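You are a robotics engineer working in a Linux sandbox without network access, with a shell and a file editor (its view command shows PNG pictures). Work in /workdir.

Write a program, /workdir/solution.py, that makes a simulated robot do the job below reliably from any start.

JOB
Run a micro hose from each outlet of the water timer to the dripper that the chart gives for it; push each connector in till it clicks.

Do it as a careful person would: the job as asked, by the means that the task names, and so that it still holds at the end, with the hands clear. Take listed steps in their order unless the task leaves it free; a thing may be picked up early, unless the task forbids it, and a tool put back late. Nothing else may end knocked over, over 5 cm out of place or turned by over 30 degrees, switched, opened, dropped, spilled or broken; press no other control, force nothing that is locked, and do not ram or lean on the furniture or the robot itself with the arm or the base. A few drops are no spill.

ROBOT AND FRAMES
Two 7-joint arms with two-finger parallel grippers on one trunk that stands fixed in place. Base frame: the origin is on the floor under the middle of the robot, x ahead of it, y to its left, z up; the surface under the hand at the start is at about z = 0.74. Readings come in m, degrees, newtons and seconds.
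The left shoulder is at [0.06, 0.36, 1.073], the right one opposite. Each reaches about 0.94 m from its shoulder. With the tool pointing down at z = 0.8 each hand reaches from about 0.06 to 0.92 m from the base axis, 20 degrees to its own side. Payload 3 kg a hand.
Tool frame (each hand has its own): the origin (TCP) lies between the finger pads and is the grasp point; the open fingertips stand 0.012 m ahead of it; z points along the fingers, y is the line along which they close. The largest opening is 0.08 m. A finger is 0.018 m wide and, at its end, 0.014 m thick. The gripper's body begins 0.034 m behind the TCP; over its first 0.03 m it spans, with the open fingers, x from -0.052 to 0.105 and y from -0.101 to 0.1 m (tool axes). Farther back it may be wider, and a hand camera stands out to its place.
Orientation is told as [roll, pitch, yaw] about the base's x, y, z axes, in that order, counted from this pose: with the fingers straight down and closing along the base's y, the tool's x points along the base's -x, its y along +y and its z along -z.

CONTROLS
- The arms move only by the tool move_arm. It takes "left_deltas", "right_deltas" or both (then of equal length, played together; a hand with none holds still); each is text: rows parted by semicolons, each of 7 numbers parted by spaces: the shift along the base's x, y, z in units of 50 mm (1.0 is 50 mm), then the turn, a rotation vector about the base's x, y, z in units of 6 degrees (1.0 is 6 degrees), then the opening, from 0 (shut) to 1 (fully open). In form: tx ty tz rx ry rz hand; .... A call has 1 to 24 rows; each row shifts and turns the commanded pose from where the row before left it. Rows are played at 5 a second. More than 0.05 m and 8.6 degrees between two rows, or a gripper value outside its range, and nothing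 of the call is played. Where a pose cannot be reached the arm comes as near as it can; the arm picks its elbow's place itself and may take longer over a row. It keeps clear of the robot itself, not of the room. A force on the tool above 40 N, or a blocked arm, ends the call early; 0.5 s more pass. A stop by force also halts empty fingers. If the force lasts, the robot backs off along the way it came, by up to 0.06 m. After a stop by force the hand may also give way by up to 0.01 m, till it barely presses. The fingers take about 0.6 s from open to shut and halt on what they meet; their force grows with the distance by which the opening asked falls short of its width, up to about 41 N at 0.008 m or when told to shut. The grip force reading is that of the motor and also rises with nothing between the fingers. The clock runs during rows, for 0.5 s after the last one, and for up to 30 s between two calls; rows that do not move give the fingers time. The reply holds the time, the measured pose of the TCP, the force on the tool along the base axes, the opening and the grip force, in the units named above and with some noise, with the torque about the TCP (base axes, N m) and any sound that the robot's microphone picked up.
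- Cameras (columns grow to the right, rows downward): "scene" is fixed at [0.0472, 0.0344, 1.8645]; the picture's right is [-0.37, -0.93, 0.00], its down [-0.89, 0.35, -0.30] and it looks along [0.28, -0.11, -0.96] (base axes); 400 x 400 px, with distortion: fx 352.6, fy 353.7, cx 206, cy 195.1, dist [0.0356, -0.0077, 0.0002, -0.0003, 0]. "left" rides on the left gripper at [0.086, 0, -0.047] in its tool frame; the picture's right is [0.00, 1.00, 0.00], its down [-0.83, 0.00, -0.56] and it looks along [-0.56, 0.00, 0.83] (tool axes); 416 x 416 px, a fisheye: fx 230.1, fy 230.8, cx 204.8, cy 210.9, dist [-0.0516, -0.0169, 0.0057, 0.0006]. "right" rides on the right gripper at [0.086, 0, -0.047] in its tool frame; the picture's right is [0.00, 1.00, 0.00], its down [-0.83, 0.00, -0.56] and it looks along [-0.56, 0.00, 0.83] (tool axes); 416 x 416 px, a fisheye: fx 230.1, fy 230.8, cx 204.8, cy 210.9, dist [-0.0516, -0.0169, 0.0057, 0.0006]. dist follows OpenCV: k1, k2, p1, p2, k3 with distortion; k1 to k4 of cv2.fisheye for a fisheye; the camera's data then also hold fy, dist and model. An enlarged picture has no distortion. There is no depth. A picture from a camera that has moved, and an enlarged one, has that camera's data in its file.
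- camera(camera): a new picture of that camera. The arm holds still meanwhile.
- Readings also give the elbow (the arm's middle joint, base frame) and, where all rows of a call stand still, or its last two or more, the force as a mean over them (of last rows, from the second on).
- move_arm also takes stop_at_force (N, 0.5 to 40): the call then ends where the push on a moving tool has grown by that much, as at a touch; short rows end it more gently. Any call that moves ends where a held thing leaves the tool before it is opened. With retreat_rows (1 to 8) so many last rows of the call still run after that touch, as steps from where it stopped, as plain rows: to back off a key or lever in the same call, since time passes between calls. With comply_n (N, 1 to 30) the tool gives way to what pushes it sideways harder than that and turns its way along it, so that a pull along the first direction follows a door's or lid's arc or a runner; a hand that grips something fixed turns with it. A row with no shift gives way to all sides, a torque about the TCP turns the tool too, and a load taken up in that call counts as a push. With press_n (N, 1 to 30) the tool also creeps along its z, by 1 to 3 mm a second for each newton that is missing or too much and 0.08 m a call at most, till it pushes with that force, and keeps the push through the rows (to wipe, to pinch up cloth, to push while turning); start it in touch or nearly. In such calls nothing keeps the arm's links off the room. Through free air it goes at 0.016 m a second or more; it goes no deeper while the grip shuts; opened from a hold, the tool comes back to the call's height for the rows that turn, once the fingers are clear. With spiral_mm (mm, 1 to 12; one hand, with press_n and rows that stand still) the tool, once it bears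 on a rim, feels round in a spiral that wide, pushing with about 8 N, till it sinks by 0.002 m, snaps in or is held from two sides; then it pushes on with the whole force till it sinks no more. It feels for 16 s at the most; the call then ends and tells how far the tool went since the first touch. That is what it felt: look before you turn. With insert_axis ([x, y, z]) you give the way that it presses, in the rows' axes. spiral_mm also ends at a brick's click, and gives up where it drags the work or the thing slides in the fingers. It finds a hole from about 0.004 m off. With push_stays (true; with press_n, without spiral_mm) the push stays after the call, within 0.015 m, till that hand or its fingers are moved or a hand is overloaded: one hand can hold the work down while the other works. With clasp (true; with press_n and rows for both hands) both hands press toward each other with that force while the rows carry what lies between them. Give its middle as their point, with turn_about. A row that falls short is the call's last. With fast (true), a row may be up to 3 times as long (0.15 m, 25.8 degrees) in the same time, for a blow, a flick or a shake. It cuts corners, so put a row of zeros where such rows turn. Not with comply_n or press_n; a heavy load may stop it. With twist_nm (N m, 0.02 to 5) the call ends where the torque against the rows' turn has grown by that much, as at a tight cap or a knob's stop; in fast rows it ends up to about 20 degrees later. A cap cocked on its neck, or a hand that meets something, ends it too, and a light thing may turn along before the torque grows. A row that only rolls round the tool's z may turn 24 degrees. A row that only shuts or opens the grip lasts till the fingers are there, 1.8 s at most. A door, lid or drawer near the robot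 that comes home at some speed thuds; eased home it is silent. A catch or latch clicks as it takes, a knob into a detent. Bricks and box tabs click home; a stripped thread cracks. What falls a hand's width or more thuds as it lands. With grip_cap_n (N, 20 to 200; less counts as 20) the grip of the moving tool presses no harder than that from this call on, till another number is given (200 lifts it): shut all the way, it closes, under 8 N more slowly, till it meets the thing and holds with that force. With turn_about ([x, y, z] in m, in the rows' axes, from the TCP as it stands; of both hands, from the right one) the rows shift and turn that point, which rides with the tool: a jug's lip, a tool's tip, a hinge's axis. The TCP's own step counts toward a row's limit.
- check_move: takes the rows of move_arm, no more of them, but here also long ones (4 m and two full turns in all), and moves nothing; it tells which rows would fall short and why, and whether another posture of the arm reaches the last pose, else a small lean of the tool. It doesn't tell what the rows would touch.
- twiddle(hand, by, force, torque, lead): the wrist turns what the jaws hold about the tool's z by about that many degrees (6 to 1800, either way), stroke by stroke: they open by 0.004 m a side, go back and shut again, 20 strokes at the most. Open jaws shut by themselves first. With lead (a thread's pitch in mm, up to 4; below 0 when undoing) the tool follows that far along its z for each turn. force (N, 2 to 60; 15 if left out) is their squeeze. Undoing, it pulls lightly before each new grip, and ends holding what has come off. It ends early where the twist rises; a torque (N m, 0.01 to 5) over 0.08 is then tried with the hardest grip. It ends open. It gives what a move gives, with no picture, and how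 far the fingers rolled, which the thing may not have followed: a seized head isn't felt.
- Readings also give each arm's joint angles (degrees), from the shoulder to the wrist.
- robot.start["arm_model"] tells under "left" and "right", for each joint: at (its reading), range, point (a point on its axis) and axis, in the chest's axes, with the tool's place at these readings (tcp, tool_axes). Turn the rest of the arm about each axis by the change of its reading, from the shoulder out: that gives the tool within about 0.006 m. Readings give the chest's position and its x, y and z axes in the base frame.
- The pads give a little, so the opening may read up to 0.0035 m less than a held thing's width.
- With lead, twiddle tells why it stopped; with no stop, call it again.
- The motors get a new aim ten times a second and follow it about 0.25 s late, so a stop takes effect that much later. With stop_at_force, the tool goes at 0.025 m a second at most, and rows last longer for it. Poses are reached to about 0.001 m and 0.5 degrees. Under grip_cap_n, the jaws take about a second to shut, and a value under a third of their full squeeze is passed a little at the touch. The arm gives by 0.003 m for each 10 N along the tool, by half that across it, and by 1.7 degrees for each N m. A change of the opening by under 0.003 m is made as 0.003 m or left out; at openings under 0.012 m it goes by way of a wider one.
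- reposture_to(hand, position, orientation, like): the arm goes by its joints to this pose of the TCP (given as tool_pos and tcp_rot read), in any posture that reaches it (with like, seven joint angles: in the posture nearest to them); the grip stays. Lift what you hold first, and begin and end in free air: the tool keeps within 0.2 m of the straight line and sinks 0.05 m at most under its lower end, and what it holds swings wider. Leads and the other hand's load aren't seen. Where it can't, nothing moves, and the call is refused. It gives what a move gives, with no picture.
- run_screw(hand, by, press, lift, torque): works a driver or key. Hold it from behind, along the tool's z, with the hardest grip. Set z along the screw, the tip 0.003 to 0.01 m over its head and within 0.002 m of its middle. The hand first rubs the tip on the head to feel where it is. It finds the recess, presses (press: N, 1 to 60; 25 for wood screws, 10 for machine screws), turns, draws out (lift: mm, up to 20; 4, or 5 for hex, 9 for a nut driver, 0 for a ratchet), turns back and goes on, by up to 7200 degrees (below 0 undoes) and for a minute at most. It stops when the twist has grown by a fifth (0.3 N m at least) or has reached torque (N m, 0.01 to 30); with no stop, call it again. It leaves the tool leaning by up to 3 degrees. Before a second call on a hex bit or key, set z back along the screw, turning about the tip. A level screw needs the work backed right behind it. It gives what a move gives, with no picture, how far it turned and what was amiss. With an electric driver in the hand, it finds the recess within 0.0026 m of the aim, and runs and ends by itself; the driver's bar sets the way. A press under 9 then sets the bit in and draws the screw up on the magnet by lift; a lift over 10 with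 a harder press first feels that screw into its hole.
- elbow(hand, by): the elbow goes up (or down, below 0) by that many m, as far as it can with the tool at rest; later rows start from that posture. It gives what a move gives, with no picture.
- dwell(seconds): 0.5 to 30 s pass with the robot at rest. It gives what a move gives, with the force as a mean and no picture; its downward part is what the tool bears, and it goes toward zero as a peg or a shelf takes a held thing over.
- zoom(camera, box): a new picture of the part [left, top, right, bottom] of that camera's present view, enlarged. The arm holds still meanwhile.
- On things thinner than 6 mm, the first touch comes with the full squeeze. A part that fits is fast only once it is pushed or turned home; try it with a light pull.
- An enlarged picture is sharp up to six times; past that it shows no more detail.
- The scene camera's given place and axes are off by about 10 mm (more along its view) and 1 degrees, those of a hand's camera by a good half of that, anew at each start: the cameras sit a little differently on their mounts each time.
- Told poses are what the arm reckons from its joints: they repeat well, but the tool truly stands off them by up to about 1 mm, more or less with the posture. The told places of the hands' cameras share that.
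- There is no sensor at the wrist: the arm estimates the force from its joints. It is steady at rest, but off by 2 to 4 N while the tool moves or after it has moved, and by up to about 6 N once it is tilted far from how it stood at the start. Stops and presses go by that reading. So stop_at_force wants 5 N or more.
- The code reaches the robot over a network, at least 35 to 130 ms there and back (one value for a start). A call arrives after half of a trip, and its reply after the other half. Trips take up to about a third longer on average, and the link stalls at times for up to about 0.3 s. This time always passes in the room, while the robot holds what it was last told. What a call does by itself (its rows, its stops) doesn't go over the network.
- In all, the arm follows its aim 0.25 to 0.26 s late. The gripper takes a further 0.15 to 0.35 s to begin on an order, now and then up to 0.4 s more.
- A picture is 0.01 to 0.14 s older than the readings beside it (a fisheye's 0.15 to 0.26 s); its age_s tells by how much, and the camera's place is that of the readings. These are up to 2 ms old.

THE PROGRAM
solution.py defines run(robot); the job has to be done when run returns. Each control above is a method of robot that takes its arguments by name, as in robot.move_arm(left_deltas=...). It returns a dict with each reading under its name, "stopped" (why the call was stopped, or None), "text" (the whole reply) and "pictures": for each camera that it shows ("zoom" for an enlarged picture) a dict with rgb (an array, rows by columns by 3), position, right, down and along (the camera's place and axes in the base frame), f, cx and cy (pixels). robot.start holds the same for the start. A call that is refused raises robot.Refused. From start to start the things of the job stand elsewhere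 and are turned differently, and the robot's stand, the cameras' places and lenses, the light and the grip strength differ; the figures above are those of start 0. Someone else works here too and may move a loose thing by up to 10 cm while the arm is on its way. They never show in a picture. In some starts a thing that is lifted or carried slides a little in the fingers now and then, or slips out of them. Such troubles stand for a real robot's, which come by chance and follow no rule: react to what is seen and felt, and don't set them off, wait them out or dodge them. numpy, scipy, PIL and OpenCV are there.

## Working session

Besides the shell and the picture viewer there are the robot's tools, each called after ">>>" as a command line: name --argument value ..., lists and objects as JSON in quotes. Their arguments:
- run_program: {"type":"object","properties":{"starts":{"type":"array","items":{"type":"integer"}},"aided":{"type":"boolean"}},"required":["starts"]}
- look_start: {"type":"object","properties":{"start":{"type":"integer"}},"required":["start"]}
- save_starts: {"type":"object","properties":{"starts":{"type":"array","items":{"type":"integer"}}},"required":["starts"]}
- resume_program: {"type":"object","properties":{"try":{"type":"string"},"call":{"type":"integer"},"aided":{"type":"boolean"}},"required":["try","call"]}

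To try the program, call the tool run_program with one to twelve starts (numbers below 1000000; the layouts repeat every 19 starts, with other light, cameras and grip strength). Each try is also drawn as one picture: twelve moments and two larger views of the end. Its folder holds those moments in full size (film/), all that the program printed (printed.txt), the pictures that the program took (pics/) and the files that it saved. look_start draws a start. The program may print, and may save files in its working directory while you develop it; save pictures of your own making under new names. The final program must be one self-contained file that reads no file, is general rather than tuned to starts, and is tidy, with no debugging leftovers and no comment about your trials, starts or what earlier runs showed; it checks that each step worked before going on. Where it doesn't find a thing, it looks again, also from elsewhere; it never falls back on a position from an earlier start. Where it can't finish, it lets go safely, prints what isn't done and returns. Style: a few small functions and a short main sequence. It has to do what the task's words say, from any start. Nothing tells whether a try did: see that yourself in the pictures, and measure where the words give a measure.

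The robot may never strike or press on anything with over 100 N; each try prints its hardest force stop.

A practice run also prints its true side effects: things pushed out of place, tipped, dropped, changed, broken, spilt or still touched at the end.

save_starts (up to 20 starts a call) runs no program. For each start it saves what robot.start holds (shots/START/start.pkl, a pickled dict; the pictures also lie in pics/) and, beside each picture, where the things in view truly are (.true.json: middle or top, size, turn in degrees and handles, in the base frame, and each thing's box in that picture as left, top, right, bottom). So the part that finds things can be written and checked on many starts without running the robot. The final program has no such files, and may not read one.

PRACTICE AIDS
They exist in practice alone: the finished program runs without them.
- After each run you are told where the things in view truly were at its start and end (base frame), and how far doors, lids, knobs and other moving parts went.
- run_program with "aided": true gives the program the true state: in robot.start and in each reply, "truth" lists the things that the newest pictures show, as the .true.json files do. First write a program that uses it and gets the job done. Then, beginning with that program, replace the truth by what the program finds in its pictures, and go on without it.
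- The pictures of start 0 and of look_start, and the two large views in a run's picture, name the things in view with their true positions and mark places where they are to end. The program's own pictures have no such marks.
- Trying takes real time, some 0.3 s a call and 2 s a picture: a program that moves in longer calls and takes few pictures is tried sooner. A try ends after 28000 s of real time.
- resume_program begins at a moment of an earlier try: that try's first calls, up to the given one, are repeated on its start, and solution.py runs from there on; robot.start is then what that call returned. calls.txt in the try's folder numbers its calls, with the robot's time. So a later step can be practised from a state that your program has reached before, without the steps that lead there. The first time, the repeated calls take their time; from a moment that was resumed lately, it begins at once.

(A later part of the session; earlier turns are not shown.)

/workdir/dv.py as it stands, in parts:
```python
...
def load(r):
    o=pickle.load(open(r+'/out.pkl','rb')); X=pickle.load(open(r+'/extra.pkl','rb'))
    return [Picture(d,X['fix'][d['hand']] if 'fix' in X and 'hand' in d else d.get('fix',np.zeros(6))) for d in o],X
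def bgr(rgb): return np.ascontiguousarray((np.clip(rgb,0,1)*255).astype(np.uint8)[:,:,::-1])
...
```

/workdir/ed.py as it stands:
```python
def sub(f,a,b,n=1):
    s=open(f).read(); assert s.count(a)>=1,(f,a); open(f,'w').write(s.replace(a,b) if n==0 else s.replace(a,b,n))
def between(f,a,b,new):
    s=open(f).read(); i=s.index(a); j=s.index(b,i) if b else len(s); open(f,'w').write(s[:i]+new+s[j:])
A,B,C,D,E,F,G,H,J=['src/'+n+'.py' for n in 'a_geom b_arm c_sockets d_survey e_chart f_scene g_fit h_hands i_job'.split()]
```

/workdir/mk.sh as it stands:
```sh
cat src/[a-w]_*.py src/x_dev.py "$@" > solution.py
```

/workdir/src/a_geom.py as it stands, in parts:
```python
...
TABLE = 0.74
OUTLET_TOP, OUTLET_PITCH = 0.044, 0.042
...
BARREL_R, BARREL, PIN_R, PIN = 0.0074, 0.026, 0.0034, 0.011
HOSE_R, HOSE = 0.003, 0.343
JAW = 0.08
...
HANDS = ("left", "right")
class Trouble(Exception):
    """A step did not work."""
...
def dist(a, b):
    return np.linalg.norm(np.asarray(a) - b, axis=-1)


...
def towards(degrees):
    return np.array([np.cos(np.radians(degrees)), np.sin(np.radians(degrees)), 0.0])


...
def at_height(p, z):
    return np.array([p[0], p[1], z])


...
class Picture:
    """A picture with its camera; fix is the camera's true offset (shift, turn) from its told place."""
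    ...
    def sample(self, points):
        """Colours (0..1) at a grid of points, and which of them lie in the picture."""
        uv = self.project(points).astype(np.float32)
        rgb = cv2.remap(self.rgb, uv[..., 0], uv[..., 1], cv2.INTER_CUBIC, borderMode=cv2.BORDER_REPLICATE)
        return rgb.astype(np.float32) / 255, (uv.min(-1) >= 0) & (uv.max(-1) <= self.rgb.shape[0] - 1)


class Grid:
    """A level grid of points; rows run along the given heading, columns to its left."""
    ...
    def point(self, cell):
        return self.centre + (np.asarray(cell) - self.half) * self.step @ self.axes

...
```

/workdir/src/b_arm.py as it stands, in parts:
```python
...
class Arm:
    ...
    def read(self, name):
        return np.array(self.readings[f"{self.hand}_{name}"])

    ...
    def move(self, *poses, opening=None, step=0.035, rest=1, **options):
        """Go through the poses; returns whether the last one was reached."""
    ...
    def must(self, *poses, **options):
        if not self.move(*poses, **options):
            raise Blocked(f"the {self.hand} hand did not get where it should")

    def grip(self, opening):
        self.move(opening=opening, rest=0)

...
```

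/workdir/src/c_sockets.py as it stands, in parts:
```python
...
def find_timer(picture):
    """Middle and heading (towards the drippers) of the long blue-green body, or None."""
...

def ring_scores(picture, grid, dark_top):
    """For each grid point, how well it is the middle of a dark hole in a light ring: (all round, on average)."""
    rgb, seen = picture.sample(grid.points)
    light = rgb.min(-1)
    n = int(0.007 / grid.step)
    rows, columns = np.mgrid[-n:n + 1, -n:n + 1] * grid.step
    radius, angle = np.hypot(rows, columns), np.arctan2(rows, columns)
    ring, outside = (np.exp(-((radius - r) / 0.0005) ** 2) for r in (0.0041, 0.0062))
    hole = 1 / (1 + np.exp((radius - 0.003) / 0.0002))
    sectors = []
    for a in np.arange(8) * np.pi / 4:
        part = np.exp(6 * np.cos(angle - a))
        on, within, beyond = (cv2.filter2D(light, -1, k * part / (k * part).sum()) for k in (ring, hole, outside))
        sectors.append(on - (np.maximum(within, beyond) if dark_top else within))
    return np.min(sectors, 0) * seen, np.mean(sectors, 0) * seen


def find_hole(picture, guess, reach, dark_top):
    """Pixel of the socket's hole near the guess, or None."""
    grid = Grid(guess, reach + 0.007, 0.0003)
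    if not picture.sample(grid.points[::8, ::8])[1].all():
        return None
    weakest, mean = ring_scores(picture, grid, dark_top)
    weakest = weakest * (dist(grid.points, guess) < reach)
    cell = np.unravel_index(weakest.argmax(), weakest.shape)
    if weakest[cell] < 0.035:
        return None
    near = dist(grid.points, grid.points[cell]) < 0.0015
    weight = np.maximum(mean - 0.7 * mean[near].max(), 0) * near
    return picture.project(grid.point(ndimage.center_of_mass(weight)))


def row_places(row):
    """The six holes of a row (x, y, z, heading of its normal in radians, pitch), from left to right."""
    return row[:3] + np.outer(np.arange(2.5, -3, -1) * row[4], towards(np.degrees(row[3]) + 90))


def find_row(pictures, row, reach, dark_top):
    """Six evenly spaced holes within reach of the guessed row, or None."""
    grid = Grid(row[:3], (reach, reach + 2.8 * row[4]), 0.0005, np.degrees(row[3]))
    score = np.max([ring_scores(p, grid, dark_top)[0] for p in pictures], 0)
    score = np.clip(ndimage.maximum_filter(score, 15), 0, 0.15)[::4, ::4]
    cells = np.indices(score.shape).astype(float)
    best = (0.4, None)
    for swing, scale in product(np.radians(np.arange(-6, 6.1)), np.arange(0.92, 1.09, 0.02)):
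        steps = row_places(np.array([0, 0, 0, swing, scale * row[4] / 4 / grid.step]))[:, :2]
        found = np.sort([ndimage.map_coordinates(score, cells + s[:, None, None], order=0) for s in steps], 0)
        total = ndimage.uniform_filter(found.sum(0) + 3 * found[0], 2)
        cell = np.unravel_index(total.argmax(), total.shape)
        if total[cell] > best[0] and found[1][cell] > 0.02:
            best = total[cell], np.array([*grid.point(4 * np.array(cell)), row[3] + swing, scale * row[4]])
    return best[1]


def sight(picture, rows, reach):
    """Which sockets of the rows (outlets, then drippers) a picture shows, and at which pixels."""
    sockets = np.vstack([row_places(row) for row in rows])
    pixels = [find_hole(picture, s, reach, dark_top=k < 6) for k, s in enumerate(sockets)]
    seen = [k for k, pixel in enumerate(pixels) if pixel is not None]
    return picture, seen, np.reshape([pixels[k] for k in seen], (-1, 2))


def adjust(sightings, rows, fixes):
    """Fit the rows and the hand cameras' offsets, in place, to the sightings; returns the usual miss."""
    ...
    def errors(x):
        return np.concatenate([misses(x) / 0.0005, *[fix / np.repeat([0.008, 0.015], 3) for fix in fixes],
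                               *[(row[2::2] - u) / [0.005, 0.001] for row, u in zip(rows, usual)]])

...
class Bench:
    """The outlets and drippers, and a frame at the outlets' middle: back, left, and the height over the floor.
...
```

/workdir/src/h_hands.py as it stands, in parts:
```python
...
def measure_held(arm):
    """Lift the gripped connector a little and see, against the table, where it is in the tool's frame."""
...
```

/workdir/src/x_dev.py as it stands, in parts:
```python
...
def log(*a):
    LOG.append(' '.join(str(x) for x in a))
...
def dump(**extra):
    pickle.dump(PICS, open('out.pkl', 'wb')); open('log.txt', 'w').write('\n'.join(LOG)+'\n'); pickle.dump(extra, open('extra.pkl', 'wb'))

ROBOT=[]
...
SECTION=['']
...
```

View /workdir/v/a.png

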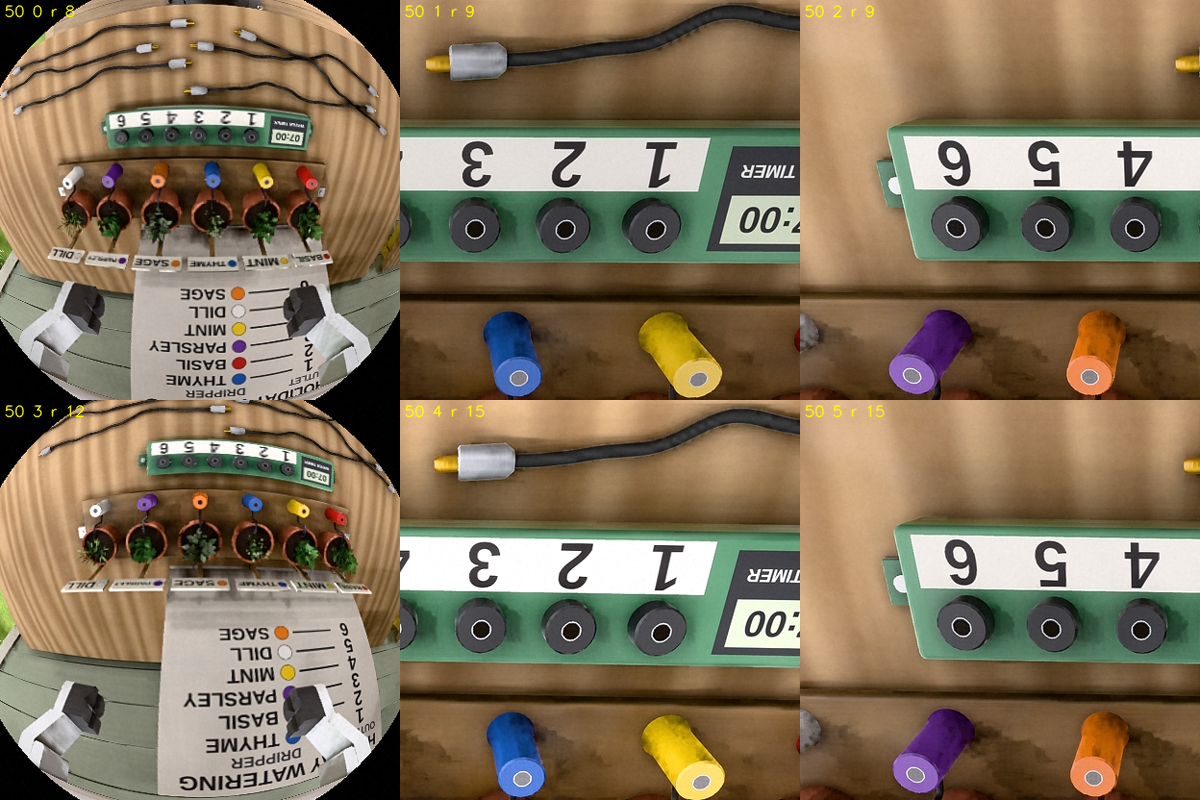

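```bash
cd /workdir && cat > t29.py <<'EOF'
exec(open('dv.py').read())
for r in sys.argv[1:]:
    o=pickle.load(open('runs/'+r+'/out.pkl','rb')); P=[Picture(d,np.zeros(6)) for d in o[:3]]
    middle,yaw=find_timer(P[0]); m=at_height(middle + 0.014 * towards(yaw) - 0.044 * towards(yaw + 90), TABLE + OUTLET_TOP)
    row=np.array([*m,np.radians(yaw),OUTLET_PITCH]); reach=0.05
    grid = Grid(row[:3], (reach, reach + 2.8 * row[4]), 0.0005, np.degrees(row[3]))
    sc=np.max([ring_scores(p,grid,True)[0] for p in P[1:]],0)
    pk=np.argwhere((sc==ndimage.maximum_filter(sc,21))&(sc>0.005)); pk=pk[np.argsort(-sc[tuple(pk.T)])][:9]
    print(r,m,round(yaw,1),find_row(P[1:],row,0.05,True) is not None,' '.join('%.3f'%sc[tuple(c)] for c in pk))
    if len(sys.argv)==2:
        for c in pk: print(grid.point(c),sc[tuple(c)])
EOF
python t29.py 029_start50; python t29.py $(ls runs | grep -E "^02[89]_")
```

```text
029_start50 [ 0.518 -0.102  0.784] 0.0 False 0.035 0.028 0.018 0.011 0.011 0.011 0.006 0.005
[ 0.519  -0.0315  0.784 ] 0.03452155
[ 0.4955 -0.1655  0.784 ] 0.028496861
[ 0.495  -0.2075  0.784 ] 0.018372595
[ 0.48   -0.0385  0.784 ] 0.011417985
[ 0.4925 -0.236   0.784 ] 0.011354744
[ 0.503 -0.236  0.784] 0.011314392
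[0.5165 0.0055 0.784 ] 0.005683154
[0.48   0.0015 0.784 ] 0.005049944
028_start40 [ 0.428 -0.152  0.784] 0.0 True 0.309 0.307 0.293 0.288 0.280 0.263 0.023 0.020 0.017
028_start45 [ 0.471 -0.145  0.784] 0.0 True 0.326 0.300 0.300 0.289 0.288 0.224 0.022 0.020 0.017
028_start46 [ 0.416 -0.102  0.784] 0.0 True 0.253 0.253 0.227 0.217 0.217 0.208 0.029 0.018 0.015
028_start48 [ 0.461 -0.111  0.784] 0.0 True 0.100 0.098 0.079 0.067 0.044 0.037 0.031 0.027 0.018
028_start51 [ 0.424 -0.054  0.784] 0.0 True 0.252 0.239 0.229 0.223 0.217 0.205 0.019 0.013 0.012
028_start52 [ 0.48  -0.152  0.784] -0.0 True 0.204 0.186 0.146 0.093 0.045 0.044 0.021 0.016 0.012
028_start53 [ 0.423 -0.06   0.784] 0.0 True 0.267 0.241 0.234 0.234 0.193 0.180 0.025 0.021 0.015
028_start55 [ 0.47  -0.156  0.784] 0.0 True 0.253 0.250 0.249 0.240 0.237 0.235 0.029 0.019 0.013
029_start38 [ 0.413 -0.053  0.784] 0.0 True 0.227 0.211 0.202 0.195 0.186 0.127 0.013 0.013 0.012
029_start39 [ 0.469 -0.151  0.784] 0.0 True 0.286 0.270 0.257 0.249 0.249 0.231 0.024 0.012 0.011
029_start41 [ 0.4683 -0.1515  0.784 ] 2.0 True 0.238 0.228 0.214 0.200 0.184 0.169 0.018 0.015 0.013
029_start42 [ 0.614 -0.107  0.784] -0.0 True 0.115 0.105 0.074 0.060 0.060 0.029 0.019 0.012 0.011
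029_start43 [ 0.42  -0.057  0.784] 0.0 True 0.256 0.244 0.243 0.219 0.196 0.183 0.029 0.022 0.019
029_start44 [ 0.5139 -0.1068  0.784 ] 0.4 True 0.251 0.247 0.231 0.216 0.191 0.184 0.021 0.016 0.014
029_start47 [ 0.5184 -0.1052  0.784 ] -0.6 True 0.328 0.289 0.286 0.273 0.263 0.261 0.044 0.026 0.017
029_start49 [ 0.665 -0.053  0.784] -0.0 True 0.279 0.272 0.258 0.236 0.232 0.229 0.028 0.020 0.014
029_start50 [ 0.518 -0.102  0.784] 0.0 False 0.035 0.028 0.018 0.011 0.011 0.011 0.006 0.005
029_start54 [ 0.4805 -0.1977  0.784 ] 0.8 True 0.274 0.234 0.231 0.216 0.191 0.185 0.026 0.022 0.021
029_start56 [ 0.476 -0.106  0.784] 0.0 True 0.268 0.262 0.259 0.250 0.240 0.216 0.029 0.024 0.018
029_start59 [ 0.416 -0.157  0.784] -0.0 True 0.251 0.233 0.223 0.211 0.208 0.206 0.035 0.021 0.014
```

```bash
cd /workdir && cat > t30.py <<'EOF'
exec(open('dv.py').read())
ims=[]
for r in ['029_start50','028_start48','029_start42','028_start52','028_start40']:
    o=pickle.load(open('runs/'+r+'/out.pkl','rb')); P=[Picture(d,np.zeros(6)) for d in o[:3]]
    middle,yaw=find_timer(P[0]); m=at_height(middle + 0.014 * towards(yaw) - 0.044 * towards(yaw + 90), TABLE + OUTLET_TOP)
    grid = Grid(m+[0,0.06,0], (0.02,0.07), 0.0005, yaw); mean=ring_scores(P[1],grid,True)[1]
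    rgb,_=P[1].sample(grid.points); dark=-cv2.GaussianBlur(rgb.max(-1),(0,0),4)-0.3*abs(grid.points[...,0]-m[0])/0.02*0.2
    row=[]
    for j in range(3):
        sub=Grid(m+[0,0.105-0.042*j,0],0.012,0.0003,yaw); mn=ring_scores(P[1],sub,True)[1]; c=sub.point(np.unravel_index(mn.argmax(),mn.shape))
        g=Grid(c,0.012,0.0001,yaw); im=bgr(P[1].sample(g.points)[0])
        for rad in (0.003,0.0041,0.0062):
            for a in range(0,360,45): cv2.circle(im,(int(120+rad/1e-4*np.cos(np.radians(a))),int(120+rad/1e-4*np.sin(np.radians(a)))),1,(0,0,255),-1)
        row.append(im)
    ims.append(np.vstack(row)); print(r,o[1]['f'],dist(P[1].position,m),o[1]['rgb'].shape)
cv2.imwrite('v/a.png',np.hstack(ims))
EOF
python t30.py
```

```text
029_start50 576.7 0.27997210575341247 (416, 416, 3)
028_start48 576.2 0.2805639142869232 (416, 416, 3)
029_start42 571.0 0.27895836595981616 (416, 416, 3)
028_start52 573.3 0.2795598411513225 (416, 416, 3)
028_start40 573.8 0.27971145847104656 (416, 416, 3)
```

View /workdir/v/a.png

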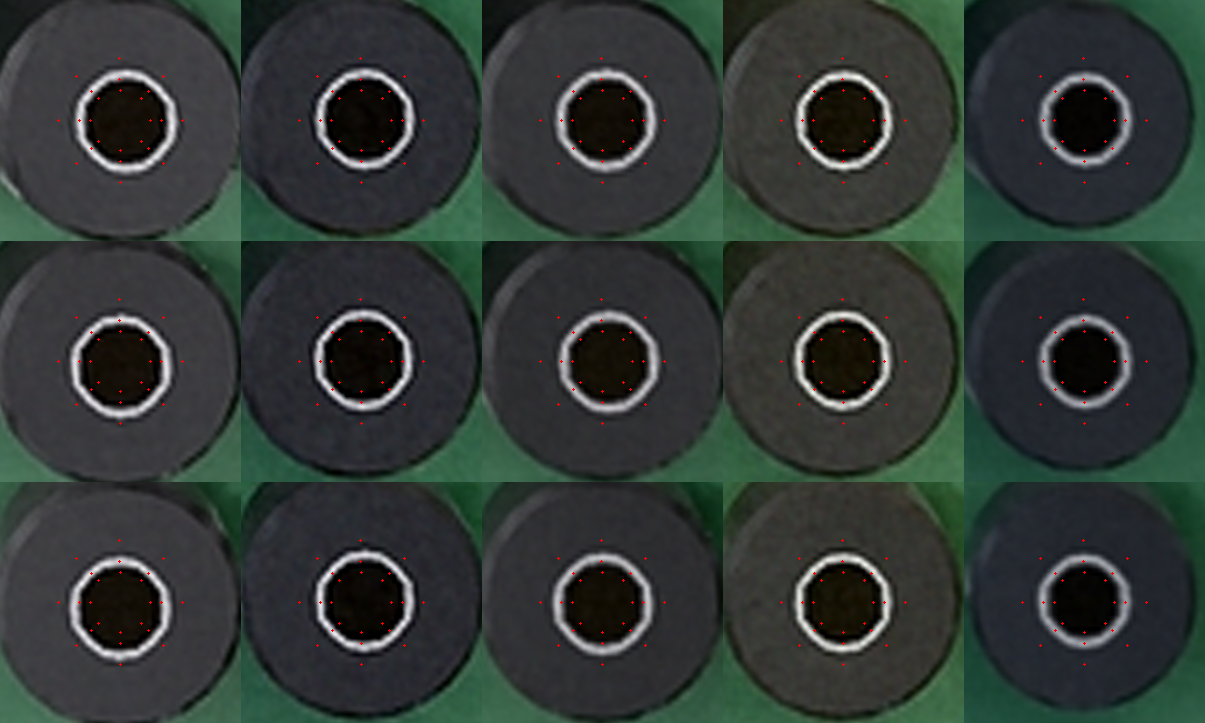

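```bash
cd /workdir && cat > t31.py <<'EOF'
exec(open('dv.py').read())
import os
for r in sorted(glob.glob('runs/02[3689]_*')):
    if not os.path.exists(r+'/extra.pkl'): continue
    P,X=load(r)
    if 'S' not in X: continue
    out=[]
    for ks in (range(6),range(6,12)):
        rad=[]
        for p in P[:24]:
            if p.fisheye or 'hand' not in p.data: continue
            for k in ks:
                rr=np.arange(0.003,0.0058,0.00005); pts=X['S'][k]+rr[:,None,None]*np.array([towards(a) for a in range(0,360,10)])
                rgb,seen=p.sample(pts)
                if seen.all(): rad.append(rr[rgb.min(-1).mean(1).argmax()])
        out.append(np.median(rad)*1000)
    sv=[l for l in open(r+'/log.txt') if l.startswith('survey')][-1].split()
    print(r[5:],'%.2f %.2f'%tuple(out),'miss %.2f n %s'%(float(sv[1]),sv[2]),'z',X['S'][[0,6],2].round(4),'fixz %.1f %.1f'%(X['fix']['left'][2]*1e3,X['fix']['right'][2]*1e3))
EOF
python t31.py
```

```text
023_start20 4.35 4.35 miss 0.17 n 115 z [0.7843 0.8006] fixz 1.5 1.6
023_start21 4.35 4.35 miss 0.19 n 116 z [0.7841 0.8002] fixz 1.5 -2.3
023_start23 4.35 4.35 miss 0.12 n 119 z [0.7837 0.7999] fixz -4.7 13.0
023_start24 4.35 4.35 miss 0.11 n 117 z [0.7844 0.8004] fixz 14.4 -8.1
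023_start30 4.35 4.35 miss 0.14 n 113 z [0.7834 0.7993] fixz -5.7 -3.3
023_start35 4.35 4.38 miss 0.14 n 116 z [0.784  0.8001] fixz -1.0 15.9
026_start21 4.35 4.33 miss 0.13 n 114 z [0.7849 0.801 ] fixz 0.7 -3.0
026_start26 4.35 4.35 miss 0.14 n 114 z [0.7844 0.8006] fixz 1.8 4.3
026_start27 4.35 4.35 miss 0.18 n 112 z [0.7848 0.8011] fixz -6.5 -3.1
026_start28 4.35 4.35 miss 0.13 n 118 z [0.7838 0.7998] fixz 9.0 5.0
026_start29 4.30 4.30 miss 0.15 n 113 z [0.7844 0.8002] fixz -15.4 0.4
026_start32 4.35 4.35 miss 0.10 n 117 z [0.7842 0.8001] fixz 8.1 -5.6
026_start33 4.35 4.35 miss 0.12 n 114 z [0.7839 0.8   ] fixz -2.6 0.8
026_start34 4.35 4.35 miss 0.11 n 115 z [0.7841 0.8003] fixz -6.8 4.2
026_start36 4.35 4.33 miss 0.13 n 115 z [0.7847 0.8008] fixz -2.6 4.4
026_start37 4.35 4.38 miss 0.16 n 117 z [0.7839 0.8001] fixz -2.7 2.7
028_start40 4.35 4.35 miss 0.12 n 116 z [0.7841 0.8002] fixz -4.6 -12.3
028_start45 4.35 4.35 miss 0.14 n 117 z [0.7839 0.8001] fixz 3.3 -7.8
028_start46 4.35 4.35 miss 0.13 n 116 z [0.7846 0.8006] fixz 11.4 1.1
028_start48 4.35 4.35 miss 0.11 n 119 z [0.7838 0.7998] fixz -4.9 14.2
028_start51 4.35 4.30 miss 0.12 n 115 z [0.7846 0.8005] fixz 6.8 -4.4
028_start52 4.35 4.35 miss 0.11 n 116 z [0.7842 0.8002] fixz -2.1 1.6
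028_start53 4.35 4.35 miss 0.12 n 116 z [0.7838 0.7998] fixz 2.8 -5.3
028_start55 4.35 4.30 miss 0.10 n 118 z [0.7848 0.8007] fixz 13.9 -4.5
029_start38 4.35 4.38 miss 0.16 n 118 z [0.7843 0.8005] fixz 7.7 7.3
029_start39 4.35 4.35 miss 0.12 n 115 z [0.7845 0.8008] fixz 4.0 4.7
029_start41 4.35 4.35 miss 0.13 n 112 z [0.7841 0.8002] fixz -7.8 0.4
029_start42 4.35 4.35 miss 0.13 n 116 z [0.7851 0.801 ] fixz -1.0 14.3
029_start43 4.35 4.35 miss 0.16 n 118 z [0.7843 0.8003] fixz -10.4 -0.2
029_start44 4.33 4.35 miss 0.14 n 116 z [0.7845 0.8004] fixz -7.9 4.7
029_start47 4.35 4.35 miss 0.18 n 115 z [0.7842 0.8003] fixz -2.9 -5.3
029_start49 4.35 4.35 miss 0.14 n 118 z [0.7844 0.8005] fixz 5.0 -0.7
029_start54 4.35 4.35 miss 0.12 n 113 z [0.7849 0.8008] fixz 4.4 -7.1
029_start56 4.33 4.30 miss 0.15 n 114 z [0.7842 0.8001] fixz 6.1 -14.7
029_start59 4.35 4.30 miss 0.16 n 117 z [0.7844 0.8003] fixz 5.5 4.4
```

```bash
cd /workdir && cat > /tmp/e5.py <<'EOF'
exec(open('ed.py').read())
between(C,"def ring_scores(","def find_hole(",'''def ring_scores(picture, grid, dark_top):
    """For each grid point, how well it is the middle of a dark hole in a light ring: (all round, on average).

    The ring may look larger or smaller, as the camera is not quite where it is told to be.
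    """
    rgb, seen = picture.sample(grid.points)
    light = rgb.min(-1)
    n = int(0.008 / grid.step)
    rows, columns = np.mgrid[-n:n + 1, -n:n + 1] * grid.step
    sectors = np.zeros((3, 8, *light.shape))
    for (i, scale), j in product(enumerate((0.93, 1.0, 1.07)), range(8)):
        radius, part = np.hypot(rows, columns) / scale, np.exp(6 * np.cos(np.arctan2(rows, columns) - j * np.pi / 4))
        ring, outside = (part * np.exp(-((radius - r) / 0.0005) ** 2) for r in (RING_R, 1.5 * RING_R))
        hole = part / (1 + np.exp((radius - 0.7 * RING_R) / 0.0002))
        on, within, beyond = (cv2.filter2D(light, -1, kernel / kernel.sum()) for kernel in (ring, hole, outside))
        sectors[i, j] = on - (np.maximum(within, beyond) if dark_top else within)
    return sectors.min(1).max(0) * seen, sectors.mean(1).max(0) * seen


''')
sub(C,"grid = Grid(guess, reach + 0.007, 0.0003)","grid = Grid(guess, reach + 0.007, 0.0003)")
sub(C,"np.arange(0.92, 1.09, 0.02)","np.arange(0.88, 1.13, 0.02)")
sub(C,"Grid(row[:3], (reach, reach + 2.8 * row[4])","Grid(row[:3], (reach, reach + 2.9 * row[4])")
sub(C,"np.repeat([0.008, 0.015], 3)","np.repeat([0.01, 0.015], 3)")
sub(A,"HOSE_R, HOSE = 0.003, 0.343","RING_R, HOSE_R, HOSE = 0.00435, 0.003, 0.343")
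EOF
python /tmp/e5.py; python t29.py $(ls runs | grep -E "^02[89]_") | cut -c1-120
cat > t32.py <<'EOF'
# replay of the survey's last fit with the new ring detector
exec(open('dv.py').read())
from multiprocessing import Pool
def one(r):
    P,X=load(r); S=X['S']; fx={h:X['fix'][h] for h in HANDS}
    b=Bench(S[:6],S[6:]); rows=[np.array([*S[k:k+6].mean(0),np.radians(b.yaw),dist(S[k],S[k+1])]) for k in (0,6)]
    V=[p for p in P[:19] if not p.fisheye]; t=time.time()
    s=[sight(p,rows,0.004) for p in V]; miss=adjust(s,rows,[fx['left'],fx['right']])
    N=np.vstack([row_places(q) for q in rows]); dr=find_row(V[-2:]+V[8:10],np.array([*rows[1][:3]+[0.003,0,0],rows[0][3],0.09]),0.05,False)
    return '%s miss %.2f n %d moved %.2f mm; z %s row %s %.0fs'%(r[5:],miss*1e3,sum(len(q[1]) for q in s),dist(N,S).max()*1e3,N[[0,6],2].round(4),None if dr is None else ((dr-rows[1])[:2]*1e3).round(0),time.time()-t)
for o in Pool(2).map(one,[r for r in sorted(glob.glob('runs/029_*')) if '50' not in r]): print(o)
EOF
python t32.py
```

```text
028_start40 [ 0.428 -0.152  0.784] 0.0 True 0.310 0.303 0.284 0.283 0.269 0.248 0.031 0.021 0.021
028_start45 [ 0.471 -0.145  0.784] 0.0 True 0.323 0.304 0.298 0.290 0.285 0.239 0.032 0.028 0.028
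028_start46 [ 0.416 -0.102  0.784] 0.0 True 0.319 0.309 0.307 0.306 0.300 0.299 0.031 0.028 0.024
028_start48 [ 0.461 -0.111  0.784] 0.0 True 0.285 0.276 0.273 0.273 0.236 0.217 0.038 0.034 0.033
028_start51 [ 0.424 -0.054  0.784] 0.0 True 0.277 0.265 0.258 0.258 0.256 0.234 0.027 0.024 0.023
028_start52 [ 0.48  -0.152  0.784] -0.0 True 0.342 0.334 0.308 0.270 0.218 0.214 0.026 0.022 0.022
028_start53 [ 0.423 -0.06   0.784] 0.0 True 0.270 0.242 0.234 0.231 0.229 0.219 0.026 0.023 0.023
028_start55 [ 0.47  -0.156  0.784] 0.0 True 0.271 0.263 0.263 0.246 0.240 0.238 0.029 0.027 0.024
029_start38 [ 0.413 -0.053  0.784] 0.0 True 0.318 0.314 0.314 0.310 0.303 0.262 0.027 0.024 0.019
029_start39 [ 0.469 -0.151  0.784] 0.0 True 0.328 0.318 0.314 0.308 0.289 0.282 0.029 0.025 0.024
029_start41 [ 0.4683 -0.1515  0.784 ] 2.0 True 0.261 0.255 0.250 0.227 0.220 0.203 0.030 0.024 0.017
029_start42 [ 0.614 -0.107  0.784] -0.0 True 0.290 0.289 0.261 0.251 0.230 0.223 0.026 0.023 0.021
029_start43 [ 0.42  -0.057  0.784] 0.0 True 0.320 0.304 0.302 0.298 0.296 0.291 0.029 0.027 0.027
029_start44 [ 0.5139 -0.1068  0.784 ] 0.4 True 0.298 0.293 0.276 0.273 0.247 0.243 0.027 0.024 0.019
029_start47 [ 0.5184 -0.1052  0.784 ] -0.6 True 0.338 0.318 0.291 0.289 0.284 0.277 0.074 0.029 0.024
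029_start49 [ 0.665 -0.053  0.784] -0.0 True 0.314 0.312 0.311 0.289 0.278 0.264 0.026 0.024 0.024
029_start50 [ 0.518 -0.102  0.784] 0.0 True 0.331 0.302 0.290 0.284 0.276 0.268 0.037 0.026 0.026
029_start54 [ 0.4805 -0.1977  0.784 ] 0.8 True 0.331 0.314 0.310 0.282 0.262 0.240 0.062 0.027 0.024
029_start56 [ 0.476 -0.106  0.784] 0.0 True 0.272 0.265 0.264 0.243 0.232 0.203 0.035 0.031 0.023
029_start59 [ 0.416 -0.157  0.784] -0.0 True 0.297 0.287 0.285 0.279 0.275 0.275 0.039 0.031 0.028
029_start38 miss 0.16 n 118 moved 0.05 mm; z [0.7843 0.8005] row [-1. -3.] 8s
029_start39 miss 0.12 n 115 moved 0.03 mm; z [0.7845 0.8008] row [-1. -3.] 8s
029_start41 miss 0.13 n 112 moved 0.01 mm; z [0.7841 0.8002] row [-1. -3.] 7s
029_start42 miss 0.13 n 118 moved 0.12 mm; z [0.7851 0.8011] row [-1. -3.] 8s
029_start43 miss 0.15 n 117 moved 0.04 mm; z [0.7842 0.8003] row [-1. -3.] 8s
029_start44 miss 0.13 n 116 moved 0.02 mm; z [0.7845 0.8004] row [-1. -3.] 8s
029_start47 miss 0.19 n 115 moved 0.05 mm; z [0.7842 0.8004] row [-1. -1.] 8s
029_start49 miss 0.14 n 118 moved 0.03 mm; z [0.7844 0.8004] row [-1. -3.] 8s
029_start54 miss 0.12 n 114 moved 0.06 mm; z [0.7849 0.8008] row [-1. -3.] 8s
029_start56 miss 0.16 n 115 moved 0.13 mm; z [0.7843 0.8002] row [-1. -3.] 8s
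029_start59 miss 0.15 n 118 moved 0.04 mm; z [0.7844 0.8003] row [-1. -3.] 8s
```

```bash
cd /workdir && grep -B2 -E "^TROUBLE" runs/029_start59/log.txt | cut -c1-300; grep -E "left the tool|thud" runs/029*/log.txt | sed -E "s/runs\///; s/\/log.txt: +move//; s/ q \[[^]]*\]//" | cut -c1-170; python - <<'EOF'
import glob,re,numpy as np
# largest forces outside presses, and largest overall
for r in sorted(glob.glob('runs/02[89]_*')):
    L=open(r+'/log.txt').read().split('\n'); big=[]; sec=''; top=0
    for i,l in enumerate(L):
        if l.startswith('==='): sec=l.split()[1]
        m=re.search(r' F \[([^]]*)\]',l)
        if m:
            f=np.linalg.norm(eval(m.group(1))); top=max(top,f)
            near=any(x.startswith(('pressed','sunk','pushed','regrip')) for x in L[i-1:i+3])
            if f>15 and not near: big.append('%s@%s:%.0f'%(sec,l.split()[2],f))
    print(r[5:],'%.0f'%top,*big[:8])
EOF
```

```text
    move r 1215.5 [0.3311, -0.4501, 0.8255] [-0.1, -0.1, 45.7] F [0.3, -1.5, 0.3] w 0.0136 q [37, -11, -70, 173, -45, 15, -34] 
    move r 1216.5 [0.3315, -0.4496, 0.8135] [-0.1, -0.1, 45.6] F [0.5, -0.8, 1.4] w 0.0136 q [48, -5, -77, 174, -34, 8, -41] ["right hand out of reach, approached as far as the arm can: row 2 (row 2: the arm would meet the robot's body; short by 0.015 m and 0.0 degrees)"]
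TROUBLE the right hand did not get where it should
029_start38 r 637.9 [0.4686, -0.4237, 1.1501] [-0.2, -0.3, 149.2] F [2.9, 1.2, 0.0] w 0.0135 ['heard: thud']
029_start38 l 724.5 [0.374, 0.182, 0.8187] [-0.2, 0.0, -41.1] F [-0.4, -0.7, -1.2] w 0.0 ['stopped in row 5 (left hand): the held thing left the tool; the commanded pose 
029_start49 r 1198.2 [0.6011, -0.3835, 0.8188] [-0.4, -0.3, 44.3] F [-0.6, 0.5, 1.1] w 0.0 ['stopped in row 6 (right hand): the held thing left the tool; the commanded po
028_start40 31
028_start45 32
028_start46 34
028_start48 31
028_start51 32
028_start52 32 D2@617.5:15
028_start53 31
028_start55 33
029_start38 32
029_start39 32
029_start41 32
029_start42 31
029_start43 32
029_start44 32
029_start47 31
029_start49 32
029_start50 3
029_start54 33
029_start56 32
029_start59 31
```

```bash
cd /workdir && cat > e10.py <<'EOF'
# practice only: let the hose go in mid-carry, to exercise the recovery
X = {}
_run = run
DROP = {}
def _let_fall(arm, where):
    log('DROP', where, arm.pose); print(SECTION[0], 'test drop', where); arm.grip(0.04); arm.move(rest=8); raise Trouble('test drop')
_deliver = deliver
def deliver(arm, bench, way, socket):
    u = DROP.get(SECTION[0])
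    if u is not None and u < 3:
        del DROP[SECTION[0]]
        measure_held(arm); n = len(way) - 3 + int(u); f = u % 1
        arm.must(*way[:n], step=0.025) if n else None
        a, b = arm.pose, way[n]
        arm.move((a[0] + f * (b[0] - a[0]), a[1] + f * (b[1] - a[1]), a[2] + f * (b[2] - a[2])), step=0.025)
        _let_fall(arm, '%.1f' % u)
    return _deliver(arm, bench, way, socket)
_follow = follow_held
def follow_held(arm, held):
    if DROP.pop(SECTION[0], None) is not None: _let_fall(arm, 'hover')
    return _follow(arm, held)
def run(robot):
    ROBOT.append(robot)
    g = np.random.default_rng(int(robot.start['pictures']['scene']['rgb'].sum()))
    for s in [*('D%d' % k for k in g.choice(6, 2, replace=False)), *('O%d' % k for k in g.choice(6, 2, replace=False))]: DROP[s] = g.uniform(1, 4)
    try: _run(robot)
    finally: dump(**X)
EOF
sh mk.sh e10.py
```

```text
(no output)
```

>>> run_program --starts '[50,57,60,61,64,68]'

```text
start 50: the program ran to its end; ended at 2168 s after 1482 calls; force stops 0; side effects: none; picture: runs/030_start50/film.png
truly, at the start (base frame, m): micro hose middle [0.403, 0.172, 0.746]; hose connector middle [0.466, 0.347, 0.747], turned 162.0 degrees; hose connector middle [0.343, -0.005, 0.747], turned -17.0 degrees; micro hose middle [0.324, -0.291, 0.744]; hose connector middle [0.325, -0.105, 0.747], turned 179.0 degrees; hose connector middle [0.323, -0.478, 0.747], turned 179.0 degrees; micro hose middle [0.367, 0.11, 0.744]; hose connector middle [0.384, 0.29, 0.747], turned 160.0 degrees; hose connector middle [0.37, -0.074, 0.747], turned 175.0 degrees; micro hose middle [0.366, -0.347, 0.744]; hose connector middle [0.368, -0.161, 0.747], turned 179.0 degrees; hose connector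 middle [0.365, -0.534, 0.747], turned 179.0 degrees; micro hose middle [0.44, 0.102, 0.745]; hose connector middle [0.426, 0.287, 0.748], turned -86.0 degrees; hose connector middle [0.449, -0.084, 0.747], turned -171.0 degrees; micro hose middle [0.412, -0.294, 0.744]
truly, at the end (base frame, m): micro hose middle [0.57, -0.242, 0.888]; hose connector middle [0.518, -0.163, 0.792], turned -5.0 degrees; hose connector middle [0.59, -0.325, 0.808], turned -179.0 degrees; micro hose middle [0.571, -0.209, 0.882]; hose connector middle [0.518, -0.205, 0.792], turned -1.0 degrees; hose connector middle [0.59, -0.145, 0.808], turned 179.0 degrees; micro hose middle [0.56, 0.048, 0.889]; hose connector middle [0.59, 0.125, 0.809], turned 0.0 degrees; hose connector middle [0.518, -0.037, 0.792], turned 159.0 degrees; micro hose middle [0.565, -0.159, 0.888]; hose connector middle [0.518, -0.079, 0.793], turned -77.0 degrees; hose connector middle [0.59, -0.235, 0.808], turned 180.0 degrees; micro hose middle [0.565, -0.042, 0.89]; hose connector middle [0.518, -0.121, 0.792], turned 120.0 degrees; hose connector middle [0.59, 0.035, 0.808], turned 101.0 degrees; micro hose middle [0.571, -0.03, 0.89]
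D0 test drop hover
D0 left hand: test drop
D1 test drop 2.1
D1 left hand: test drop
D3 right hand: no loose hose is in view
D3 right hand: a hose lies out of reach
D3 right hand: a hose lies out of reach
D3 right hand: a hose lies out of reach
D3 left hand: no loose hose is in view
D3 right hand: a hose lies out of reach
O1 left hand: the connector is not held well
O1 left hand: the connector has slid in the fingers
O4 test drop hover
O4 right hand: test drop
All six hoses are plugged in.

start 57: the program ran to its end; ended at 2289 s after 1716 calls; force stops 9, the hardest at 61 N; side effects: none; picture: runs/030_start57/film.png
truly, at the start (base frame, m): micro hose middle [0.238, 0.249, 0.744]; hose connector middle [0.258, 0.434, 0.747], turned 172.0 degrees; hose connector middle [0.218, 0.063, 0.747], turned 172.0 degrees; micro hose middle [0.223, -0.343, 0.744]; hose connector middle [0.249, -0.158, 0.747], turned 167.0 degrees; micro hose middle [0.256, 0.095, 0.744]; hose connector middle [0.306, 0.272, 0.747], turned 97.0 degrees; hose connector middle [0.234, -0.09, 0.747], turned 175.0 degrees; micro hose middle [0.35, -0.299, 0.746]; hose connector middle [0.271, -0.132, 0.747], turned 17.0 degrees; hose connector middle [0.475, -0.427, 0.748], turned -121.0 degrees; micro hose middle [0.314, 0.161, 0.744]; hose connector middle [0.315, 0.347, 0.747], turned 179.0 degrees; hose connector middle [0.312, -0.025, 0.747], turned 179.0 degrees; micro hose middle [0.33, -0.278, 0.744]; hose connector middle [0.327, -0.092, 0.747], turned 178.0 degrees
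truly, at the end (base frame, m): micro hose middle [0.465, -0.181, 0.887]; hose connector middle [0.418, -0.113, 0.792], turned 89.0 degrees; hose connector middle [0.49, -0.275, 0.808], turned 180.0 degrees; micro hose middle [0.478, -0.172, 0.864]; hose connector middle [0.418, -0.155, 0.792], turned -89.0 degrees; hose connector middle [0.49, -0.095, 0.808], turned -119.0 degrees; micro hose middle [0.472, 0.005, 0.887]; hose connector middle [0.49, 0.085, 0.808], turned 1.0 degrees; hose connector middle [0.418, -0.071, 0.792], turned -149.0 degrees; micro hose middle [0.466, 0.054, 0.886]; hose connector middle [0.49, -0.005, 0.808], turned 0.0 degrees; hose connector middle [0.418, 0.055, 0.792], turned -149.0 degrees; micro hose middle [0.469, 0.092, 0.888]; hose connector middle [0.49, 0.175, 0.808], turned 3.0 degrees; hose connector middle [0.418, 0.013, 0.792], turned 125.0 degrees; micro hose middle [0.47, -0.284, 0.84]
D2 test drop 2.7
D2 left hand: test drop
D3 test drop 2.6
D3 right hand: test drop
O0 test drop 2.7
O0 left hand: test drop
O5 test drop hover
O5 right hand: test drop
O5 right hand: the free end of a hose is not in view
O5 right hand: the free end of a hose is not in view
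O5 right hand: the free end of a hose is not in view
O5 right hand: the free end of a hose is not in view
O5 right hand: the free end of a hose is not in view
O5 right hand: the right hand did not get where it should
O5 right hand: the connector is not held well
O5 right hand: the connector is not held well
All six hoses are plugged in.

start 60: the program ran to its end; ended at 2025 s after 1457 calls; force stops 0; side effects: none; picture: runs/030_start60/film.png
truly, at the start (base frame, m): micro hose middle [0.268, 0.085, 0.744]; hose connector middle [0.28, 0.271, 0.747], turned 176.0 degrees; hose connector middle [0.257, -0.101, 0.747], turned 176.0 degrees; micro hose middle [0.288, -0.318, 0.744]; hose connector middle [0.289, -0.131, 0.747], turned 179.0 degrees; hose connector middle [0.287, -0.505, 0.747], turned 179.0 degrees; micro hose middle [0.356, 0.144, 0.744]; hose connector middle [0.377, 0.329, 0.747], turned 173.0 degrees; hose connector middle [0.334, -0.042, 0.747], turned 173.0 degrees; micro hose middle [0.335, -0.294, 0.744]; hose connector middle [0.344, -0.108, 0.747], turned 177.0 degrees; hose connector middle [0.327, -0.481, 0.747], turned 177.0 degrees; micro hose middle [0.39, 0.083, 0.744]; hose connector middle [0.402, 0.27, 0.747], turned 176.0 degrees; hose connector middle [0.379, -0.103, 0.747], turned 176.0 degrees; micro hose middle [0.376, -0.385, 0.744]
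truly, at the end (base frame, m): micro hose middle [0.517, -0.294, 0.888]; hose connector middle [0.468, -0.213, 0.792], turned 0.0 degrees; hose connector middle [0.54, -0.375, 0.808], turned -179.0 degrees; micro hose middle [0.514, -0.007, 0.889]; hose connector middle [0.54, 0.075, 0.808], turned 2.0 degrees; hose connector middle [0.468, -0.087, 0.792], turned -171.0 degrees; micro hose middle [0.502, -0.016, 0.755]; hose connector middle [0.398, 0.113, 0.749], turned -89.0 degrees; hose connector middle [0.507, -0.191, 0.749], turned -3.0 degrees; micro hose middle [0.515, -0.209, 0.889]; hose connector middle [0.468, -0.129, 0.792], turned -30.0 degrees; hose connector middle [0.54, -0.285, 0.808], turned -179.0 degrees; micro hose middle [0.519, -0.095, 0.89]; hose connector middle [0.54, -0.015, 0.808], turned 0.0 degrees; hose connector middle [0.468, -0.171, 0.792], turned -145.0 degrees; micro hose middle [0.522, -0.075, 0.888]
D1 test drop 2.7
D1 left hand: test drop
D2 left hand: the connector is not held well
D2 test drop hover
D2 left hand: test drop
D3 right hand: no loose hose is in view
D3 right hand: no loose hose is in view
D3 right hand: no loose hose is in view
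D3 right hand: no loose hose is in view
D3 right hand: no loose hose is in view
D3 right hand: no loose hose is in view
D3 right hand: no loose hose is in view
D3 right hand: no loose hose is in view
D3 right hand: a hose lies out of reach
D3 left hand: no loose hose is in view
D3 right hand: no loose hose is in view
D3 right hand: no loose hose is in view
D3 right hand: no loose hose is in view
D3 right hand: no loose hose is in view
O5 test drop 1.6
O5 right hand: test drop
Not done: no hose runs from outlets [6].

start 61: the program ran to its end; ended at 2440 s after 1725 calls; force stops 0; side effects: none; picture: runs/030_start61/film.png
truly, at the start (base frame, m): micro hose middle [0.409, 0.112, 0.744]; hose connector middle [0.41, 0.298, 0.747], turned 179.0 degrees; hose connector middle [0.409, -0.075, 0.747], turned 179.0 degrees; micro hose middle [0.43, -0.362, 0.744]; hose connector middle [0.408, -0.177, 0.747], turned -174.0 degrees; hose connector middle [0.452, -0.548, 0.747], turned -174.0 degrees; micro hose middle [0.486, 0.157, 0.744]; hose connector middle [0.484, 0.343, 0.747], turned -180.0 degrees; hose connector middle [0.489, -0.03, 0.747], turned -180.0 degrees; micro hose middle [0.528, -0.347, 0.744]; hose connector middle [0.483, -0.166, 0.747], turned -167.0 degrees; hose connector middle [0.573, -0.528, 0.747], turned -167.0 degrees; micro hose middle [0.556, 0.097, 0.744]; hose connector middle [0.581, 0.281, 0.747], turned 172.0 degrees; hose connector middle [0.531, -0.088, 0.747], turned 172.0 degrees; micro hose middle [0.482, -0.238, 0.744]
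truly, at the end (base frame, m): micro hose middle [0.658, 0.04, 0.89]; hose connector middle [0.69, 0.125, 0.808], turned 1.0 degrees; hose connector middle [0.618, -0.037, 0.792], turned 180.0 degrees; micro hose middle [0.658, -0.214, 0.884]; hose connector middle [0.618, -0.205, 0.792], turned 61.0 degrees; hose connector middle [0.69, -0.145, 0.808], turned 84.0 degrees; micro hose middle [0.669, -0.044, 0.888]; hose connector middle [0.69, 0.035, 0.808], turned 2.0 degrees; hose connector middle [0.618, -0.121, 0.792], turned -162.0 degrees; micro hose middle [0.674, -0.232, 0.885]; hose connector middle [0.606, -0.163, 0.794], turned 88.0 degrees; hose connector middle [0.69, -0.325, 0.808], turned 180.0 degrees; micro hose middle [0.65, -0.002, 0.887]; hose connector middle [0.69, -0.055, 0.808], turned 1.0 degrees; hose connector middle [0.618, 0.005, 0.792], turned -149.0 degrees; micro hose middle [0.661, -0.164, 0.889]
D5 test drop 1.3
D5 right hand: test drop
D4 test drop 2.3
D4 right hand: test drop
D3 right hand: no clear place on the table
D3 left hand: no clear place on the table
D3 right hand: no clear place on the table
D3 left hand: no clear place on the table
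O3 test drop 2.5
O3 right hand: test drop
O3 right hand: the connector is not held well
O5 test drop hover
O5 right hand: test drop
O5 right hand: the free end of a hose is not in view
O5 right hand: the free end of a hose is not in view
O5 right hand: the free end of a hose is not in view
O5 right hand: the free end of a hose is not in view
O5 right hand: the free end of a hose is not in view
O5 right hand: the free end of a hose is not in view
O5 right hand: the free end of a hose is not in view
O5 right hand: the free end of a hose is not in view
O5 right hand: the free end of a hose is not in view
O5 right hand: the free end of a hose is not in view
O5 right hand: the free end of a hose is not in view
O5 right hand: the free end of a hose is not in view
O5 right hand: the free end of a hose is not in view
Not done: no hose runs from outlets [5].

start 64: the program ran to its end; ended at 2013 s after 1494 calls; force stops 1, the hardest at 44 N; side effects: none; picture: runs/030_start64/film.png
truly, at the start (base frame, m): micro hose middle [0.273, 0.087, 0.744]; hose connector middle [0.266, 0.274, 0.747], turned -179.0 degrees; hose connector middle [0.279, -0.099, 0.747], turned -179.0 degrees; micro hose middle [0.27, -0.359, 0.744]; hose connector middle [0.266, -0.172, 0.747], turned -179.0 degrees; hose connector middle [0.274, -0.545, 0.747], turned -180.0 degrees; micro hose middle [0.329, 0.076, 0.744]; hose connector middle [0.306, 0.261, 0.747], turned -173.0 degrees; hose connector middle [0.353, -0.109, 0.747], turned -174.0 degrees; micro hose middle [0.339, -0.391, 0.744]; hose connector middle [0.342, -0.205, 0.747], turned 179.0 degrees; hose connector middle [0.337, -0.578, 0.747], turned 179.0 degrees; micro hose middle [0.396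, 0.043, 0.744]; hose connector middle [0.405, 0.229, 0.747], turned 177.0 degrees; hose connector middle [0.388, -0.144, 0.747], turned 177.0 degrees; micro hose middle [0.41, -0.388, 0.744]
truly, at the end (base frame, m): micro hose middle [0.52, -0.293, 0.887]; hose connector middle [0.468, -0.213, 0.792], turned 7.0 degrees; hose connector middle [0.54, -0.375, 0.808], turned 180.0 degrees; micro hose middle [0.517, -0.008, 0.888]; hose connector middle [0.54, 0.075, 0.808], turned 2.0 degrees; hose connector middle [0.467, -0.087, 0.792], turned -173.0 degrees; micro hose middle [0.538, -0.073, 0.881]; hose connector middle [0.54, -0.105, 0.808], turned -65.0 degrees; hose connector middle [0.468, -0.045, 0.792], turned -120.0 degrees; micro hose middle [0.518, -0.207, 0.888]; hose connector middle [0.468, -0.129, 0.792], turned -5.0 degrees; hose connector middle [0.54, -0.285, 0.808], turned -180.0 degrees; micro hose middle [0.485, -0.07, 0.858]; hose connector middle [0.54, -0.015, 0.809], turned 0.0 degrees; hose connector middle [0.374, -0.088, 0.754], turned 97.0 degrees; micro hose middle [0.494, -0.308, 0.817]
D1 test drop 2.3
D1 left hand: test drop
D2 test drop 2.2
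D2 left hand: test drop
O1 test drop hover
O1 left hand: test drop
O1 left hand: the left hand did not get where it should
O1 left hand: the free end of a hose is not in view
O1 left hand: the free end of a hose is not in view
O1 left hand: the left hand did not get where it should
O1 left hand: the free end of a hose is not in view
O1 left hand: the free end of a hose is not in view
O1 left hand: the free end of a hose is not in view
O1 left hand: the free end of a hose is not in view
O1 left hand: the free end of a hose is not in view
O1 left hand: the free end of a hose is not in view
O1 left hand: the free end of a hose is not in view
O1 left hand: the free end of a hose is not in view
O1 left hand: the free end of a hose is not in view
O5 test drop 1.2
O5 right hand: test drop
Not done: no hose runs from outlets [4].

start 68: the program ran to its end; ended at 2058 s after 1465 calls; force stops 0; side effects: none; picture: runs/030_start68/film.png
truly, at the start (base frame, m): micro hose middle [0.493, 0.163, 0.746]; hose connector middle [0.459, 0.342, 0.747], turned -67.0 degrees; hose connector middle [0.5, -0.022, 0.747], turned -174.0 degrees; micro hose middle [0.506, -0.344, 0.744]; hose connector middle [0.48, -0.161, 0.747], turned -176.0 degrees; hose connector middle [0.538, -0.527, 0.747], turned -170.0 degrees; micro hose middle [0.494, 0.202, 0.746]; hose connector middle [0.519, 0.387, 0.747], turned 178.0 degrees; hose connector middle [0.454, 0.02, 0.747], turned -138.0 degrees; micro hose middle [0.569, -0.244, 0.746]; hose connector middle [0.497, -0.074, 0.747], turned -164.0 degrees; hose connector middle [0.683, -0.384, 0.748], turned -39.0 degrees; micro hose middle [0.579, 0.235, 0.744]; hose connector middle [0.601, 0.42, 0.747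], turned 173.0 degrees; hose connector middle [0.558, 0.049, 0.747], turned 173.0 degrees; micro hose middle [0.603, -0.294, 0.744]
truly, at the end (base frame, m): micro hose middle [0.712, 0.09, 0.889]; hose connector middle [0.74, 0.175, 0.808], turned 1.0 degrees; hose connector middle [0.668, 0.012, 0.792], turned 177.0 degrees; micro hose middle [0.722, -0.192, 0.887]; hose connector middle [0.668, -0.113, 0.792], turned 61.0 degrees; hose connector middle [0.74, -0.275, 0.808], turned -180.0 degrees; micro hose middle [0.727, 0.18, 0.787]; hose connector middle [0.76, 0.012, 0.765], turned 52.0 degrees; hose connector middle [0.689, 0.355, 0.749], turned 177.0 degrees; micro hose middle [0.696, 0.053, 0.885]; hose connector middle [0.668, 0.055, 0.792], turned 91.0 degrees; hose connector middle [0.74, -0.005, 0.808], turned 151.0 degrees; micro hose middle [0.707, 0.007, 0.89]; hose connector middle [0.74, 0.085, 0.808], turned 1.0 degrees; hose connector middle [0.668, -0.071, 0.792], turned -175.0 degrees; micro hose middle [0.703, -0.106, 0.889]
D1 test drop hover
D1 left hand: test drop
D2 test drop hover
D2 left hand: test drop
D3 right hand: no loose hose is in view
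D3 right hand: no loose hose is in view
D3 right hand: a hose lies out of reach
D3 left hand: no loose hose is in view
D3 right hand: no loose hose is in view
D3 right hand: no loose hose is in view
D3 right hand: no loose hose is in view
D3 right hand: no loose hose is in view
D3 right hand: no loose hose is in view
D3 right hand: no loose hose is in view
D3 right hand: no loose hose is in view
D3 right hand: no loose hose is in view
D3 right hand: no loose hose is in view
D3 right hand: no loose hose is in view
O5 test drop 2.5
O5 right hand: test drop
Not done: no hose runs from outlets [6].
```

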